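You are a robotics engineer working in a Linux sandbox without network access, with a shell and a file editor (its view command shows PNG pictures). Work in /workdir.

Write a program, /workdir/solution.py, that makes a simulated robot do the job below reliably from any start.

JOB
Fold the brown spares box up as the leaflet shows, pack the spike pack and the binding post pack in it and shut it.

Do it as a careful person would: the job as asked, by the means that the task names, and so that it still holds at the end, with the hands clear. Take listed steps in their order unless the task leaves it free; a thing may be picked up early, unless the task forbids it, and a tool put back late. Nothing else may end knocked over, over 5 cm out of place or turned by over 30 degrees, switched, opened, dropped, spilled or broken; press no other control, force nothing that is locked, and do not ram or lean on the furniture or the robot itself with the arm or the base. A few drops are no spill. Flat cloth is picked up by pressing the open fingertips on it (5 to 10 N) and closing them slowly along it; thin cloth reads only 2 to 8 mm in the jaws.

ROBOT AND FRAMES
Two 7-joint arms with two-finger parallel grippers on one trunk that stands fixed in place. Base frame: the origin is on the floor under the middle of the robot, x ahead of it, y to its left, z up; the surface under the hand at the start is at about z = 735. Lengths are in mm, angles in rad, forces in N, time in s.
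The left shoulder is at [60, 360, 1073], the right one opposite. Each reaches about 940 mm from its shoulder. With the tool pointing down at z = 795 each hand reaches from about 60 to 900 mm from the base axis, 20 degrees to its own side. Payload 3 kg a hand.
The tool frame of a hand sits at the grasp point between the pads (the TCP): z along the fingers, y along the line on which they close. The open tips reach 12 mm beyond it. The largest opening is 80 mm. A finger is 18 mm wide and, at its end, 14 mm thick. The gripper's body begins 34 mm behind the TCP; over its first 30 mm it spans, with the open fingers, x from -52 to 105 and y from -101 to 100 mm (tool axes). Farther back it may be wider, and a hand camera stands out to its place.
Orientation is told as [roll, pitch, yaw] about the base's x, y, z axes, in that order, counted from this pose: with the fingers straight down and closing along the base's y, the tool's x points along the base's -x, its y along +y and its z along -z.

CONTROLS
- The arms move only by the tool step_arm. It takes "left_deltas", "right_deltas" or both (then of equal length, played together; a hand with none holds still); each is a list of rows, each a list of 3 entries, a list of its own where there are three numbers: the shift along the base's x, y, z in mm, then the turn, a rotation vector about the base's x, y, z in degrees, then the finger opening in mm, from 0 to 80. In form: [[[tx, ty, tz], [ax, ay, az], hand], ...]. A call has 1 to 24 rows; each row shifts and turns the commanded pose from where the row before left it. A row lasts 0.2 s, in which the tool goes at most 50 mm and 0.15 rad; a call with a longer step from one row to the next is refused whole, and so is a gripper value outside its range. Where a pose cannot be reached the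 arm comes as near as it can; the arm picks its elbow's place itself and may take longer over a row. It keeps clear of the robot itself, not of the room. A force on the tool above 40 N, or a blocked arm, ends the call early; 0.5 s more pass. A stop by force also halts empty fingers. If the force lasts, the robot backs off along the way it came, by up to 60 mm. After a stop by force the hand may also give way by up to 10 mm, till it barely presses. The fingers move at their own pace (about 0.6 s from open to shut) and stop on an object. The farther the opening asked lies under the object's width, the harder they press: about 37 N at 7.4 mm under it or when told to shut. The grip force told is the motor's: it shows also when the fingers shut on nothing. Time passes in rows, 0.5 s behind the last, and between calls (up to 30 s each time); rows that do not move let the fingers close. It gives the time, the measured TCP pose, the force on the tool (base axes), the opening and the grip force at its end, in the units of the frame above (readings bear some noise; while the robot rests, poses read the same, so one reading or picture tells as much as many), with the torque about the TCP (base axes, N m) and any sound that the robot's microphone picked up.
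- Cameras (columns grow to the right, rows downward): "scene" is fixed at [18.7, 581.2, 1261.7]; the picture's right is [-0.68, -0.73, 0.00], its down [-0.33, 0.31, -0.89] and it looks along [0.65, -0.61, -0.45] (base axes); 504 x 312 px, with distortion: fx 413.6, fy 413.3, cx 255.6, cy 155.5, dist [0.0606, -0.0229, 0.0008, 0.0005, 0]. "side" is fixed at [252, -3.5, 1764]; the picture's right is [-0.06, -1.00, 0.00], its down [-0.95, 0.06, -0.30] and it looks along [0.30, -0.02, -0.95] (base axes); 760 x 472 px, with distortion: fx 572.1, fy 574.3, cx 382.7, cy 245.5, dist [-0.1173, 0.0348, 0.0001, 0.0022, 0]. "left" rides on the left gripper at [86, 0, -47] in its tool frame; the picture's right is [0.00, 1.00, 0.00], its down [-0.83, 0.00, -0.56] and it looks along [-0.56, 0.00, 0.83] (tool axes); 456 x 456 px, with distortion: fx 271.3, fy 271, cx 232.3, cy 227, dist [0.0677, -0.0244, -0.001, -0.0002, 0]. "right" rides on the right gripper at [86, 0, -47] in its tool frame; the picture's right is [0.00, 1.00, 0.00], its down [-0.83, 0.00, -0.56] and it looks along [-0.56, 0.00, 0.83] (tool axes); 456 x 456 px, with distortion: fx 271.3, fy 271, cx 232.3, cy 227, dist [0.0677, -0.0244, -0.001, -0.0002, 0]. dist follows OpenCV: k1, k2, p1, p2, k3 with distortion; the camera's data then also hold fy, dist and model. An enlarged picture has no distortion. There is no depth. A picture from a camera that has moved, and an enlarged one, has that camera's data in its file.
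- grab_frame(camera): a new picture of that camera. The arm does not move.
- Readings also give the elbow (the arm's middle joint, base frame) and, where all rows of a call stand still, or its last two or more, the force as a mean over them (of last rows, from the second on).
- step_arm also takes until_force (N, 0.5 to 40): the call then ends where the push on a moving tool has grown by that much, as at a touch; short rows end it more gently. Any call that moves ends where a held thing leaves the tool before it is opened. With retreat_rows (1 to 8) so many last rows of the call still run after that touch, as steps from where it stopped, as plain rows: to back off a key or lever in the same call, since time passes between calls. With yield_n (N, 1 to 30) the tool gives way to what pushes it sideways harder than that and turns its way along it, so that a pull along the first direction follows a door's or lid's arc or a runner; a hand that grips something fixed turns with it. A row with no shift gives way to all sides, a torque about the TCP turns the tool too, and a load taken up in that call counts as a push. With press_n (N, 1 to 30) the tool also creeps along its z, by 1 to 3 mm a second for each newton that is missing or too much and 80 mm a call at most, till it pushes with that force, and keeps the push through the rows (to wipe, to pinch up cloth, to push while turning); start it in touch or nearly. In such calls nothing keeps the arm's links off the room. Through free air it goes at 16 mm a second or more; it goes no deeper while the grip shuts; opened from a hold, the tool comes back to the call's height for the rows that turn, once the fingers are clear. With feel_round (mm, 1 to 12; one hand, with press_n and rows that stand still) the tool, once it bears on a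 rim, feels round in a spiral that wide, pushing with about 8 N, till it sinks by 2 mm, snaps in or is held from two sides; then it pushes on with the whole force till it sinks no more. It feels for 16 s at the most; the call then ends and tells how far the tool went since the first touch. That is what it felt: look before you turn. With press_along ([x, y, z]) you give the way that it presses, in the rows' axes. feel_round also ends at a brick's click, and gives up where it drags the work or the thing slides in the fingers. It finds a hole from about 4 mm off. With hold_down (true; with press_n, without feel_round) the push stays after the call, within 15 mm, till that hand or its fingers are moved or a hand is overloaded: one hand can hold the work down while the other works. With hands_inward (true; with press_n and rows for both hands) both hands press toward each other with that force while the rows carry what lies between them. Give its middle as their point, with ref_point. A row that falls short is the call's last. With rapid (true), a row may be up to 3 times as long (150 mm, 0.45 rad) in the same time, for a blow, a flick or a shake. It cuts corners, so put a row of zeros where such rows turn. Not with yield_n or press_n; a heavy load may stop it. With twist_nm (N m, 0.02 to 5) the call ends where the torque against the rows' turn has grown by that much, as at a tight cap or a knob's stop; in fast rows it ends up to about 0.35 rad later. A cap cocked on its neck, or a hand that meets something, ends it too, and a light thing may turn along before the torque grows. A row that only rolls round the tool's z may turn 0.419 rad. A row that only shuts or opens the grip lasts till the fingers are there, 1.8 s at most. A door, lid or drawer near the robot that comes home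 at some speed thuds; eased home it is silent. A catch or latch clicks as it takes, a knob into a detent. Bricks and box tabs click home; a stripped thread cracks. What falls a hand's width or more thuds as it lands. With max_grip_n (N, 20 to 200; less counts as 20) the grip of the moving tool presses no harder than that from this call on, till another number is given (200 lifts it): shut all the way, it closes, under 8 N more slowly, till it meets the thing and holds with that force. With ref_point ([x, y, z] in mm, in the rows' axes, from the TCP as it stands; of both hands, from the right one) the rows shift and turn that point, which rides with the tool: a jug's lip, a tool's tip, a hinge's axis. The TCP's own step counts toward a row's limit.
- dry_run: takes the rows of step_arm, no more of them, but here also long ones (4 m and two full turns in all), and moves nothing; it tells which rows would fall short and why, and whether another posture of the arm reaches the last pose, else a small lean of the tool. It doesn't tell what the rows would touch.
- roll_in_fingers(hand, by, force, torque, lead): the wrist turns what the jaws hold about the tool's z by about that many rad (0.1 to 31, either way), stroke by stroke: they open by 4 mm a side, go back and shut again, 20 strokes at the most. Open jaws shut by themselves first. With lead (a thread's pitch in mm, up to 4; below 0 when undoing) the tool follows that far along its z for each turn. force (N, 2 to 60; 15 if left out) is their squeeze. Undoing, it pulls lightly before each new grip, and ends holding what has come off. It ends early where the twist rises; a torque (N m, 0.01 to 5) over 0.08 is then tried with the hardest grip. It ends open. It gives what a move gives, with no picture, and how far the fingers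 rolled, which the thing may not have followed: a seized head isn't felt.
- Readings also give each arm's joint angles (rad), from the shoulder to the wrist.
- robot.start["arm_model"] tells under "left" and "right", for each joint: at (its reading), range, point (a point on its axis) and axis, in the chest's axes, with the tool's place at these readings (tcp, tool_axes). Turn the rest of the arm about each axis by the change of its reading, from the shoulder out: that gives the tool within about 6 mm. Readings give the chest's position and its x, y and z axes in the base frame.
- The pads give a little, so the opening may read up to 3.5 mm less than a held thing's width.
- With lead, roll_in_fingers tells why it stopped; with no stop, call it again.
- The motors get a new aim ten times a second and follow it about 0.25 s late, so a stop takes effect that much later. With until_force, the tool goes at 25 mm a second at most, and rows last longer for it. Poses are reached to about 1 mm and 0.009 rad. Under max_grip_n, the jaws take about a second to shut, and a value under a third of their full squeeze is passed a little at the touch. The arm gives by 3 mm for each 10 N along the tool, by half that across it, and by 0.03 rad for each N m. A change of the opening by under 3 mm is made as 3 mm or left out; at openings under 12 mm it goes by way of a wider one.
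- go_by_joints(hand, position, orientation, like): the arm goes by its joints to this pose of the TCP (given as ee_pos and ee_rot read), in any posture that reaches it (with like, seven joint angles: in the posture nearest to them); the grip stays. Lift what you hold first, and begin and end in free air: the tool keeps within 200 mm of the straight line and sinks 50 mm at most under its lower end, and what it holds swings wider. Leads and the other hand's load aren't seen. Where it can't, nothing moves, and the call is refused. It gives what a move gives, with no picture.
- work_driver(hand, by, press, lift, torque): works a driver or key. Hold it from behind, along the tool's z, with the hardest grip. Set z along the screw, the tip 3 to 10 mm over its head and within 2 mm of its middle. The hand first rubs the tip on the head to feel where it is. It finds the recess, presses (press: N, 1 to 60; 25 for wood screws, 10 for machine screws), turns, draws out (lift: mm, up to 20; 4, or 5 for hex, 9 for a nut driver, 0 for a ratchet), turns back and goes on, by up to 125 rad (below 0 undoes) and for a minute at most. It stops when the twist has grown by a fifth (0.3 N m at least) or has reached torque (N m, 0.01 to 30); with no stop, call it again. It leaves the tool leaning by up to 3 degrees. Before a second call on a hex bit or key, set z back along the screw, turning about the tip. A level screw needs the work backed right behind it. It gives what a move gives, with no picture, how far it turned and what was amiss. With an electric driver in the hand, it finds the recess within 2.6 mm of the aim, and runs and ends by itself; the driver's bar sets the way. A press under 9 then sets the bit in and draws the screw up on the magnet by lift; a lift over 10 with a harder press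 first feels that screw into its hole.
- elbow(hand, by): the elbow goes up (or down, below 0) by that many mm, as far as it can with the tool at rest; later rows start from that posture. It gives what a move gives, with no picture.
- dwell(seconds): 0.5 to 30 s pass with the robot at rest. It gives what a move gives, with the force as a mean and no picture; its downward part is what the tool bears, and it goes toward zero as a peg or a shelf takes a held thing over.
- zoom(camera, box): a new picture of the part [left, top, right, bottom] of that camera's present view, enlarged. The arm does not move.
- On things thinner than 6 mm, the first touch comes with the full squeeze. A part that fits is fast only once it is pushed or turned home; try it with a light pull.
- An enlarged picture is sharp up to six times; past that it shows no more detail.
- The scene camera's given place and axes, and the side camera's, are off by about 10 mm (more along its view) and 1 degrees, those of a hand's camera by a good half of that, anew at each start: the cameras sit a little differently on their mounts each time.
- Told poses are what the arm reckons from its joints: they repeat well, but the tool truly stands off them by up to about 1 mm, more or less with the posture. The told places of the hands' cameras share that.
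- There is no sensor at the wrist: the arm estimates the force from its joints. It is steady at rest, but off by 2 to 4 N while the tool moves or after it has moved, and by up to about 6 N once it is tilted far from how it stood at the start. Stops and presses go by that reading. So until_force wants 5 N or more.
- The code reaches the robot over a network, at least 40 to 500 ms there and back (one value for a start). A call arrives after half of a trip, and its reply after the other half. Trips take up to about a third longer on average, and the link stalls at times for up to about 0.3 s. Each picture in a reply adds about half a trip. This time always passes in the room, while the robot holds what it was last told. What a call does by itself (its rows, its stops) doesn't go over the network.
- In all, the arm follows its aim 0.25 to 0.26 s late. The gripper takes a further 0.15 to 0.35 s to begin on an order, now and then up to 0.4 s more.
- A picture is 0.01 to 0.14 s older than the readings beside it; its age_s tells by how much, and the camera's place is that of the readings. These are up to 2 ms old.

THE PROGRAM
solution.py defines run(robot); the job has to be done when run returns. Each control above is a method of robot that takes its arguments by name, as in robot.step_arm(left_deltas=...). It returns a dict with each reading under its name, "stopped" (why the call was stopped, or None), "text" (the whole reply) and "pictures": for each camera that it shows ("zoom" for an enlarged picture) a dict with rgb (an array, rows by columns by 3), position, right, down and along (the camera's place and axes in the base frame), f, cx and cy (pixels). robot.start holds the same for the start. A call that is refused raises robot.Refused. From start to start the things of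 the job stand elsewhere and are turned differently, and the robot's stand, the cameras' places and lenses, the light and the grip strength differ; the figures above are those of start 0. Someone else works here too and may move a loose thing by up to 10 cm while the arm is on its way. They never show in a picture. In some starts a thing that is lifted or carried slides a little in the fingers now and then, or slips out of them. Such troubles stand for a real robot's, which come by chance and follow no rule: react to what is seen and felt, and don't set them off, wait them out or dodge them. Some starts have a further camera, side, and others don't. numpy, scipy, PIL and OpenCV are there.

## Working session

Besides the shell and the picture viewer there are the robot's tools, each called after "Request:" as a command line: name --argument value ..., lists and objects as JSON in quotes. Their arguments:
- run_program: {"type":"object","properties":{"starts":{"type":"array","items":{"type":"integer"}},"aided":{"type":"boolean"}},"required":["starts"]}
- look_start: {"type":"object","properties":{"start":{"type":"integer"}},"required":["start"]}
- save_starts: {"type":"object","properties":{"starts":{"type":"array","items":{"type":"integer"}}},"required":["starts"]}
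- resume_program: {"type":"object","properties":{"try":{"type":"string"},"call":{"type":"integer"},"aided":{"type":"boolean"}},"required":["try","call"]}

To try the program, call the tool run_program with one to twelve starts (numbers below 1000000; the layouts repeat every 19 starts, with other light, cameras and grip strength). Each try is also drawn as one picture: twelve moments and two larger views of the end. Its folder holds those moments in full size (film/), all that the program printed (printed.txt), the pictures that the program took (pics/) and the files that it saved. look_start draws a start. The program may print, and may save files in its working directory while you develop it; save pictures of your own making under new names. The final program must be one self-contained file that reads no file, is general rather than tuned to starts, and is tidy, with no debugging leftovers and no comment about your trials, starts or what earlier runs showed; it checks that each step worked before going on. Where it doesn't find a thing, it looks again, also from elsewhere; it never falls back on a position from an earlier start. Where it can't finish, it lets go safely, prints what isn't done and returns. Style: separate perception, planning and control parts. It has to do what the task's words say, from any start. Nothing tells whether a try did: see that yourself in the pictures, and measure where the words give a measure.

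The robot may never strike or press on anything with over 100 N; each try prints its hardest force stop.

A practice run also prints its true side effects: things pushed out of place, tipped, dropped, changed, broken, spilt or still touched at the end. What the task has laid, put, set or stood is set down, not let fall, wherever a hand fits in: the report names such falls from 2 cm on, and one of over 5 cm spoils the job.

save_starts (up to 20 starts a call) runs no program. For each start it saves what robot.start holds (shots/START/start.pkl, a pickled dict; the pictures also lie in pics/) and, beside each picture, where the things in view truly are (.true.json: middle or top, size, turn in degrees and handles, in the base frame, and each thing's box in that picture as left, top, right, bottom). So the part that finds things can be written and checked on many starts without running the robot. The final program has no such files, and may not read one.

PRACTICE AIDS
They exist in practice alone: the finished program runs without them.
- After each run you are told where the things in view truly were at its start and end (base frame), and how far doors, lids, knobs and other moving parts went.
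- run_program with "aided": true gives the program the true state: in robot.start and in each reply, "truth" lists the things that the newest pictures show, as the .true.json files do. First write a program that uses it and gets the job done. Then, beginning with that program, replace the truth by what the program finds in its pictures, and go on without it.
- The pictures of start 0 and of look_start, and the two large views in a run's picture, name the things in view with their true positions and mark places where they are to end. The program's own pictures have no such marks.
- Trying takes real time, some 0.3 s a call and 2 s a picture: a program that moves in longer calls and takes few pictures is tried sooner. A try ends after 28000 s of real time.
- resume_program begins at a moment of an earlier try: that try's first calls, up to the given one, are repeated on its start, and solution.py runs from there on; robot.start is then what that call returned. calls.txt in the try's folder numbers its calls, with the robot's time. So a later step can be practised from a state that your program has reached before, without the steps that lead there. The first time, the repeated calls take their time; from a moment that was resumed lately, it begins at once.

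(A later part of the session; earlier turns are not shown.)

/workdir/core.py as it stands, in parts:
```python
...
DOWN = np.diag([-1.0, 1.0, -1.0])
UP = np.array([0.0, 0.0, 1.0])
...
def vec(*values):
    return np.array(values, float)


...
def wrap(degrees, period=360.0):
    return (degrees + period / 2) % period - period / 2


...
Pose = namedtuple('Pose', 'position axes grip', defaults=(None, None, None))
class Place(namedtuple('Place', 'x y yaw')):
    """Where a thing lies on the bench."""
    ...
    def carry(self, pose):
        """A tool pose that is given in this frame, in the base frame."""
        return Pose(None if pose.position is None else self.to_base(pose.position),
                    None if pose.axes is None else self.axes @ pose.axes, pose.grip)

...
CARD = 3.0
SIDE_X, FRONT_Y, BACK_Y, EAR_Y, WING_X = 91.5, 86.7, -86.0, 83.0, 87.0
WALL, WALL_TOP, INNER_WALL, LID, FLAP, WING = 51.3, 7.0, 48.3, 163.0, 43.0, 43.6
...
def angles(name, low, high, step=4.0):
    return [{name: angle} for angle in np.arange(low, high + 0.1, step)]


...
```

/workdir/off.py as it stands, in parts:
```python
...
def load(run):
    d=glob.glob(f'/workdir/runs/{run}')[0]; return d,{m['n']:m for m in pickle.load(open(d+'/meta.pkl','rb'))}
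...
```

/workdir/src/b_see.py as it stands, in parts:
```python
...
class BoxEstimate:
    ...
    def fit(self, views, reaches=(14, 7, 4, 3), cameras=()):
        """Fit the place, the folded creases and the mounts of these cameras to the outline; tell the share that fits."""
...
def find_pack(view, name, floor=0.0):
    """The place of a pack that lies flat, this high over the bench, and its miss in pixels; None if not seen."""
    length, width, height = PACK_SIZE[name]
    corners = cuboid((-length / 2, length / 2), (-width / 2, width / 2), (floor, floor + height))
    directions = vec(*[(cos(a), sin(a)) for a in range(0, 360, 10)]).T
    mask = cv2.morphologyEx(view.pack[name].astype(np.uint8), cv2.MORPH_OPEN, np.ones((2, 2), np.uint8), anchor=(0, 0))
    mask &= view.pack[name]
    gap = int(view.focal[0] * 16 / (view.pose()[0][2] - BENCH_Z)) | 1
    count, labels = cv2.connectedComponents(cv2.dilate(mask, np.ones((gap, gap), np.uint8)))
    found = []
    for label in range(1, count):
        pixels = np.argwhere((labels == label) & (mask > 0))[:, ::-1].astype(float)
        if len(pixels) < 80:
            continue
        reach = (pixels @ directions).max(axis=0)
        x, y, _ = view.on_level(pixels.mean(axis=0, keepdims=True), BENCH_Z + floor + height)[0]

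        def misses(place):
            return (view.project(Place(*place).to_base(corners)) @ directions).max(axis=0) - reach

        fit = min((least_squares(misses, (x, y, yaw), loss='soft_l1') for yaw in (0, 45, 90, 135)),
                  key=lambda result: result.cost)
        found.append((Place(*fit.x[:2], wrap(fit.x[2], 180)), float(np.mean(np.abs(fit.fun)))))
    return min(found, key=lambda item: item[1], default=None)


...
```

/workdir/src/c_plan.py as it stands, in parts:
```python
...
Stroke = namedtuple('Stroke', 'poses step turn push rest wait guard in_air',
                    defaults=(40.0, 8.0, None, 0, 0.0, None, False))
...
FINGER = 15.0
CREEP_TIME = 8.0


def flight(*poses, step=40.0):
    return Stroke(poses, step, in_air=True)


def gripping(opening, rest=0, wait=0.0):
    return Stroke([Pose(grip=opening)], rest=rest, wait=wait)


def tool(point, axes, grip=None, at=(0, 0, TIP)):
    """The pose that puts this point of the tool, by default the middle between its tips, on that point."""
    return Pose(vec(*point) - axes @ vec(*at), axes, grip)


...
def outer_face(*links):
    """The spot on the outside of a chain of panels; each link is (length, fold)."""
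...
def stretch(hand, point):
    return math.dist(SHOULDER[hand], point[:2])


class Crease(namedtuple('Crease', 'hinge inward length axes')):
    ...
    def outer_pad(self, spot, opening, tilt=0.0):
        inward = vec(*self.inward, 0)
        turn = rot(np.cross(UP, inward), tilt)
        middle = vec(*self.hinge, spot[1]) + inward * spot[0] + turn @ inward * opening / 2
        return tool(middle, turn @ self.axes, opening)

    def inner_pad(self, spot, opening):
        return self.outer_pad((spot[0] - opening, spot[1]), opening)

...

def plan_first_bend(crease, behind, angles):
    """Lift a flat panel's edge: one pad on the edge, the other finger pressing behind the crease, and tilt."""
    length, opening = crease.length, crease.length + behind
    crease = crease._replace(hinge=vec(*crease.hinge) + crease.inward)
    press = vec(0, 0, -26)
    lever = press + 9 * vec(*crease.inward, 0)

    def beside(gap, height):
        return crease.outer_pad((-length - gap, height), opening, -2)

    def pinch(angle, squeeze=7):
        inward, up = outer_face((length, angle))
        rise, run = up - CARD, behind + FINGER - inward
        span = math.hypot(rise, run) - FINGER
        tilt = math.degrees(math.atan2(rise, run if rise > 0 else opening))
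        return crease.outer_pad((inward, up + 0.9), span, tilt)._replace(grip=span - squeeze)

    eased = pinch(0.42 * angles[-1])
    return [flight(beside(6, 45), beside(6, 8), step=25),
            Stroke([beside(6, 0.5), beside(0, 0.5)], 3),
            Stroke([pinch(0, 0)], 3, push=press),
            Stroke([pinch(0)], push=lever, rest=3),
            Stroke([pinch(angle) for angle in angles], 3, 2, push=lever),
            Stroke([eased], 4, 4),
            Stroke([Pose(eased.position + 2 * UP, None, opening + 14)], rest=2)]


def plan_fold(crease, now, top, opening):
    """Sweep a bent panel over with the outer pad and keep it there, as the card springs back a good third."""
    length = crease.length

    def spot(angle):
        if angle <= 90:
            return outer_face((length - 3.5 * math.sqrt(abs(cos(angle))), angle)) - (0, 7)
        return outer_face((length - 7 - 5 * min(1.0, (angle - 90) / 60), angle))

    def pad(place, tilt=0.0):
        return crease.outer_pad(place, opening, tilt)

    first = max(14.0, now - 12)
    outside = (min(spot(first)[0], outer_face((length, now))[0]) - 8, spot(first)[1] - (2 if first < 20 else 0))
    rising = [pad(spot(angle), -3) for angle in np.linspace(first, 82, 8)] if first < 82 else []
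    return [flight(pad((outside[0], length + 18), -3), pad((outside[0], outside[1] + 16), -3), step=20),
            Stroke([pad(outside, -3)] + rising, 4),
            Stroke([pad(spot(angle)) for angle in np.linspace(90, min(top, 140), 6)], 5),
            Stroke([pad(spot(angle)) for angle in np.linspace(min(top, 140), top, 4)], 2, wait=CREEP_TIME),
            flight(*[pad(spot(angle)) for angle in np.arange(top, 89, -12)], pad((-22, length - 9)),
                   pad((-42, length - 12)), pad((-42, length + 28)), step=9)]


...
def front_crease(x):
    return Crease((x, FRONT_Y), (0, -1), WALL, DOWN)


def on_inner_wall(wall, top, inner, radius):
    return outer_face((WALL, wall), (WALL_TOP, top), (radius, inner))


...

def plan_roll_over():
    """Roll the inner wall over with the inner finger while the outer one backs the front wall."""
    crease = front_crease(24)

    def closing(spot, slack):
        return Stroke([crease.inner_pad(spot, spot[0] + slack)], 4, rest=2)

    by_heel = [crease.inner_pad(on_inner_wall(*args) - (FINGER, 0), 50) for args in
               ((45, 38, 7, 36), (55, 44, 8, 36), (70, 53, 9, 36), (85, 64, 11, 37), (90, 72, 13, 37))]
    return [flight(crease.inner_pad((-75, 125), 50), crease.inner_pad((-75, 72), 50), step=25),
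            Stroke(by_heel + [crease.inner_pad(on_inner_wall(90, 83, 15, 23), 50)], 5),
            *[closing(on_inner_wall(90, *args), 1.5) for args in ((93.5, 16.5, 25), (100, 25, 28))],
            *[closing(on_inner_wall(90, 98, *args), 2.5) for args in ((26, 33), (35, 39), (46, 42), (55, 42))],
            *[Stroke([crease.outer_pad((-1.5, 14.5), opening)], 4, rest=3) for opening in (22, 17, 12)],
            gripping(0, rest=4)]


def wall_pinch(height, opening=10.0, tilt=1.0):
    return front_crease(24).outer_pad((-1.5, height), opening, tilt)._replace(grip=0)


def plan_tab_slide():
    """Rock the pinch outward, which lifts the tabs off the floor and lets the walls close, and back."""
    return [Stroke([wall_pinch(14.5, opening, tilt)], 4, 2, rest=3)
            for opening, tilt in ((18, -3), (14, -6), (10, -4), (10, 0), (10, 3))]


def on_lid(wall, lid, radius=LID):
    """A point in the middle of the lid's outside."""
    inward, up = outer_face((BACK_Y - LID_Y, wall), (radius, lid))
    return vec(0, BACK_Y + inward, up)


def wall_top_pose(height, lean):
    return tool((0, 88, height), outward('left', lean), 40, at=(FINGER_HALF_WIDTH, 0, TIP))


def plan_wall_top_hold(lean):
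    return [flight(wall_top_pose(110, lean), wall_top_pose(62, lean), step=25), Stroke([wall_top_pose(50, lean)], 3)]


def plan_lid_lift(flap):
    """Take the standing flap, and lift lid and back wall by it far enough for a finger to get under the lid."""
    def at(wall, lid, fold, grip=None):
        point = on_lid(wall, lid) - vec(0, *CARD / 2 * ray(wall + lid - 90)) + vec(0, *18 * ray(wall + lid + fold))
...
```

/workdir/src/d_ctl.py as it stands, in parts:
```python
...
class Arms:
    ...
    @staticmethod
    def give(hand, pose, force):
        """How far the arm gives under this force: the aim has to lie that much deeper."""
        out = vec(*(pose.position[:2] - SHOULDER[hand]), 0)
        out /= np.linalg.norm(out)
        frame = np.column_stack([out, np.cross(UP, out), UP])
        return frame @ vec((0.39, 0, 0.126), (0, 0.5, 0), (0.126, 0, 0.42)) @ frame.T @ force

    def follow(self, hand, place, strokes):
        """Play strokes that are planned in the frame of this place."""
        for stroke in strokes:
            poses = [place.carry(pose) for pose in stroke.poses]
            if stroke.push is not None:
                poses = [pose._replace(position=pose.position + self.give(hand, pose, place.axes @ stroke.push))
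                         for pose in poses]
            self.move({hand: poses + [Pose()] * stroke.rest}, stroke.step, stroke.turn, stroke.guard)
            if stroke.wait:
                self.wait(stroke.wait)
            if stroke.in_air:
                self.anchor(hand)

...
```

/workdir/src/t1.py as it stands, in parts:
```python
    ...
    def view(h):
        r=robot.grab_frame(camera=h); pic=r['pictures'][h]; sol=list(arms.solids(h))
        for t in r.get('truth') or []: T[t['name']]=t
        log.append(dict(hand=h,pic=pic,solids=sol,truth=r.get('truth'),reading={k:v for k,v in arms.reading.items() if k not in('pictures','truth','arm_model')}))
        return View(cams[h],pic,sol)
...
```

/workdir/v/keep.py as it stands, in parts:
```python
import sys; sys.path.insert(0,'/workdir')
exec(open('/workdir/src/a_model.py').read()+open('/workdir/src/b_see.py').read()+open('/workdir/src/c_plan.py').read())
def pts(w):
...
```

```bash
cd /workdir && rm src/zz_extra.py src/t1.py
python3 - <<'E'
def sub(p,pairs):
    s=open(p).read()
    for a,b in pairs:
        assert s.count(a)==1,(p,a,s.count(a))
        s=s.replace(a,b)
    open(p,'w').write(s)
def between(p,a,b,new):
    s=open(p).read(); i=s.index(a); j=s.index(b,i); open(p,'w').write(s[:i]+new+s[j:])
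open('/workdir/ed.py','w').write('''def sub(p,pairs):
    p='/workdir/src/'+p; s=open(p).read()
    for a,b in pairs:
        assert s.count(a)==1,(p,a,s.count(a))
        s=s.replace(a,b)
    open(p,'w').write(s)
def between(p,a,b,new):
    p='/workdir/src/'+p; s=open(p).read(); i=s.index(a); j=s.index(b,i) if b else len(s); open(p,'w').write(s[:i]+new+s[j:])
''')
between('src/c_plan.py','def plan_first_bend','def plan_fold','''def plan_first_bend(crease, behind, angles):
    """Lift a flat panel's edge: one pad on the edge, the other finger pressing behind the crease, and tilt."""
    length, opening = crease.length, crease.length + behind
    crease = crease._replace(hinge=vec(*crease.hinge) + crease.inward)
    inward = vec(*crease.inward, 0)
    push = 10 * inward - 18 * UP

    def beside(gap, height):
        return crease.outer_pad((-length - gap, height), opening, -2)

    def pinch(angle, squeeze=5.0):
        edge = outer_face((length, angle))
        rise, run = edge[1] - CARD, behind + FINGER - edge[0]
        span = math.hypot(rise, run) - FINGER
        tilt = math.degrees(math.atan2(rise, run if rise > 0 else opening))
        position = crease.outer_pad(edge + (0, 0.9), span, tilt).position
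        return Pose(position, crease.outer_pad(edge, span, tilt + WRIST_GIVE).axes, span - squeeze)

    top = pinch(angles[-1]).position
    return [flight(beside(6, 45), beside(6, 8), step=25),
            Stroke([beside(6, 0.5), beside(0, 0.5)], 3),
            Stroke([pinch(0, 0)], 3, push=push),
            Stroke([pinch(0)], push=push, rest=3),
            Stroke([pinch(angle) for angle in angles], 3, 2, push=push, rest=3),
            Stroke([Pose(top + 3 * UP - 2 * inward), Pose(top + 4 * UP - 12 * inward)], 4),
            gripping(min(opening + 14, 80), rest=2)]


''')
sub('src/c_plan.py',[("CREEP_TIME = 8.0\n","CREEP_TIME = 8.0\nWRIST_GIVE = 1.3\n")])
between('src/c_plan.py','def plan_roll_over','def on_lid','''def closing(spot, slack):
    """The inner finger on this spot of the inner wall, the outer one on the front wall."""
    return Stroke([front_crease(24).inner_pad(spot, spot[0] + slack)], 4, rest=2)


def plan_roll_over():
    """Roll the inner wall over with the inner finger till the outer one backs the front wall."""
    crease = front_crease(24)
    by_heel = [crease.inner_pad(on_inner_wall(*args) - (FINGER, 0), 50) for args in
               ((45, 38, 7, 36), (55, 44, 8, 36), (70, 53, 9, 36), (85, 64, 11, 37), (90, 72, 13, 37))]
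    return [flight(crease.inner_pad((-75, 125), 50), crease.inner_pad((-75, 72), 50), step=25),
            Stroke(by_heel + [crease.inner_pad(on_inner_wall(90, 83, 15, 23), 50)], 5),
            *[closing(on_inner_wall(90, *args), 1.5) for args in ((93.5, 16.5, 25), (100, 25, 28))]]


def plan_take_over():
    """With the inner wall rolled over already: push the front wall up and bring the inner finger over it."""
    def pad(inward, height, opening=80):
        return front_crease(24).outer_pad((inward, height), opening)

    return [flight(pad(-60, 100), pad(-60, 36), step=25),
            Stroke([pad(-36, 36), pad(-16, 42), pad(-1.5, 45), pad(-1.5, 51)], 5),
            *[Stroke([pad(-1.5, 51, opening)], 4, rest=2) for opening in (66, 54, 44, 37)]]


def plan_fold_down():
    """Close the fingers step by step on their way down, till the tabs meet the floor."""
    return [*[closing(on_inner_wall(90, 98, *args), 2.5) for args in ((26, 33), (35, 39), (46, 42), (55, 42))],
            *[Stroke([wall_pinch(PINCH_HEIGHT, opening, 0, opening)], 4, rest=3) for opening in (22, 17, 12)]]


def wall_pinch(height, span=10.0, tilt=1.0, grip=0.0):
    """The outer pad on the front wall, with the fingers this far apart."""
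    return front_crease(24).outer_pad((-1.5, height), span, tilt)._replace(grip=grip)


def plan_tab_nudge(span):
    """Grip anew and rock outward: that lifts the tabs off the floor, and the walls close by a few mm."""
    return [Stroke([wall_pinch(PINCH_HEIGHT, span, -3, span + 3)], 4, rest=2),
            Stroke([wall_pinch(PINCH_HEIGHT, span, 3, span + 3)], 4, 4),
            gripping(0, rest=4),
            Stroke([wall_pinch(PINCH_HEIGHT + 1, span - closed, tilt) for closed, tilt in ((1, -1), (3, -6))], 4, 2, rest=4)]


def plan_tab_push():
    return [Stroke([wall_pinch(PINCH_HEIGHT, 10, tilt)], 4, 2, rest=3) for tilt in (-2, 3)] + [
        Stroke([wall_pinch(height)], 2, rest=3) for height in (11, 8, 5, 2, -1)]


def seating_pose(height):
    return tool((0, EAR_Y, height), DOWN, 0)


''')
sub('src/c_plan.py',[("WRIST_GIVE = 1.3\n","WRIST_GIVE = 1.3\nPINCH_HEIGHT = 14.5\nWALL_HEIGHT = WALL + CARD\n")])
sub('src/d_ctl.py',[("""        out /= np.linalg.norm(out)
        frame = np.column_stack([out, np.cross(UP, out), UP])
        return frame @ vec((0.39, 0, 0.126), (0, 0.5, 0), (0.126, 0, 0.42)) @ frame.T @ force""","""        length = np.linalg.norm(out)
        frame = np.column_stack([out / length, np.cross(UP, out / length), UP])
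        return frame @ vec((0.39, 0, 0.126), (0, 0.5, 0), (0.126, 0, 0.08 + 0.00068 * length)) @ frame.T @ force"""),
("""            poses = [place.carry(pose) for pose in stroke.poses]
            if stroke.push is not None:
                poses = [pose._replace(position=pose.position + self.give(hand, pose, place.axes @ stroke.push))
                         for pose in poses]
""","""            poses = [place.carry(pose) for pose in stroke.poses]
            if stroke.push is not None:
                poses = [self.pushing(hand, pose, place.axes @ stroke.push) for pose in poses]
"""),
('''    def give(hand, pose, force):
        """How far the arm gives under this force: the aim has to lie that much deeper."""''','''    def pushing(hand, pose, force):
        """The aim with which the tool pushes with this force at this pose: it lies deeper by what the arm gives."""'''),
("        return frame @ vec((0.39, 0, 0.126), (0, 0.5, 0), (0.126, 0, 0.08 + 0.00068 * length)) @ frame.T @ force",
"""        give = vec((0.39, 0, 0.126), (0, 0.5, 0), (0.126, 0, 0.08 + 0.00068 * length))
        return pose._replace(position=pose.position + frame @ give @ frame.T @ force)""")])
sub('src/b_see.py',[("and its miss in pixels; None","and its miss in mm; None"),
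("        found.append((Place(*fit.x[:2], wrap(fit.x[2], 180)), float(np.mean(np.abs(fit.fun)))))",
"""        place = Place(*fit.x[:2], wrap(fit.x[2], 180))
        found.append((place, float(np.mean(np.abs(fit.fun)) * math.dist(view.pose()[0], place.origin) / view.focal[0])))""")])
E
grep -h "pack " runs/065_start*/log.txt | cut -c1-120 | head -30
```

```text
    pack 2 bindi [526. 225. -34.] miss 1.3 OK ([526.0, 225.0, 746.0], -35.0)
    pack 5 bindi [552. 206.  37.] miss 28.4 no ([526.0, 225.0, 746.0], -35.0)
    pack 9 bindi [526. 224. -52.] miss 3.3 OK ([526.0, 225.0, 746.0], -35.0)
    pack 12 bindi [526. 224. -53.] miss 3.4 OK ([526.0, 225.0, 746.0], -35.0)
    pack 2 spike [753. 239. -40.] miss 2.7 OK ([758.0, 241.0, 746.0], -59.0)
    pack 5 spike [765. 259.  24.] miss 17.8 no ([758.0, 241.0, 746.0], -59.0)
    pack 9 spike [758. 243. -76.] miss 3.8 OK ([758.0, 241.0, 746.0], -59.0)
    pack 12 spike [758. 242. -79.] miss 3.0 OK ([758.0, 241.0, 746.0], -59.0)
    pack 26 bindi [525. 223. -56.] miss 3.3 OK ([526.0, 225.0, 746.0], -35.0)
    pack 26 spike [754. 242. -87.] miss 4.5 no ([758.0, 241.0, 746.0], -59.0)
    pack 2 bindi [560.  37. -37.] miss 1.6 OK ([560.0, 37.0, 746.0], -38.0)
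    pack 3 bindi [555.  28. -12.] miss 4.9 no ([560.0, 37.0, 746.0], -38.0)
    pack 5 bindi [558.  17.  11.] miss 18.0 no ([560.0, 37.0, 746.0], -38.0)
    pack 9 bindi [559.  29.  39.] miss 4.3 no ([560.0, 37.0, 746.0], -38.0)
    pack 12 bindi [560.  34.  35.] miss 3.2 OK ([560.0, 37.0, 746.0], -38.0)
    pack 2 spike [534. 135.  26.] miss 1.6 OK ([533.0, 135.0, 746.0], 27.0)
    pack 8 spike [  86. -572.  -15.] miss 19.2 no ([533.0, 135.0, 746.0], 27.0)
    pack 11 spike [ 210. -456.  -62.] miss 6.0 no ([533.0, 135.0, 746.0], 27.0)
    pack 12 spike [535. 137.  50.] miss 2.5 OK ([533.0, 135.0, 746.0], 27.0)
    pack 27 bindi [560.  33.  34.] miss 3.2 OK ([560.0, 37.0, 746.0], -38.0)
    pack 26 spike [ 215. -492.  -67.] miss 11.2 no ([533.0, 135.0, 746.0], 27.0)
    pack 27 spike [536. 138.  51.] miss 2.6 OK ([533.0, 135.0, 746.0], 27.0)
    pack 29 bindi [561.  38. -39.] miss 1.6 OK ([560.0, 37.0, 746.0], -38.0)
    pack 31 bindi [560.  37. -38.] miss 1.6 OK ([560.0, 37.0, 746.0], -38.0)
    pack 44 bindi [612.  40.  43.] miss 3.2 OK ([609.0, 44.0, 746.0], 0.0)
    pack 44 spike [536. 133.  56.] miss 2.4 OK ([533.0, 135.0, 746.0], 27.0)
    pack 57 bindi [612.  41.  49.] miss 3.5 OK ([609.0, 44.0, 746.0], 0.0)
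    pack 57 spike [536. 133.  56.] miss 2.5 OK ([533.0, 135.0, 746.0], 27.0)
    pack 2 bindi [763. 204. -11.] miss 2.0 OK ([762.0, 206.0, 746.0], -12.0)
    pack 3 bindi [801. 186.  32.] miss 10.2 no ([762.0, 206.0, 746.0], -12.0)
```

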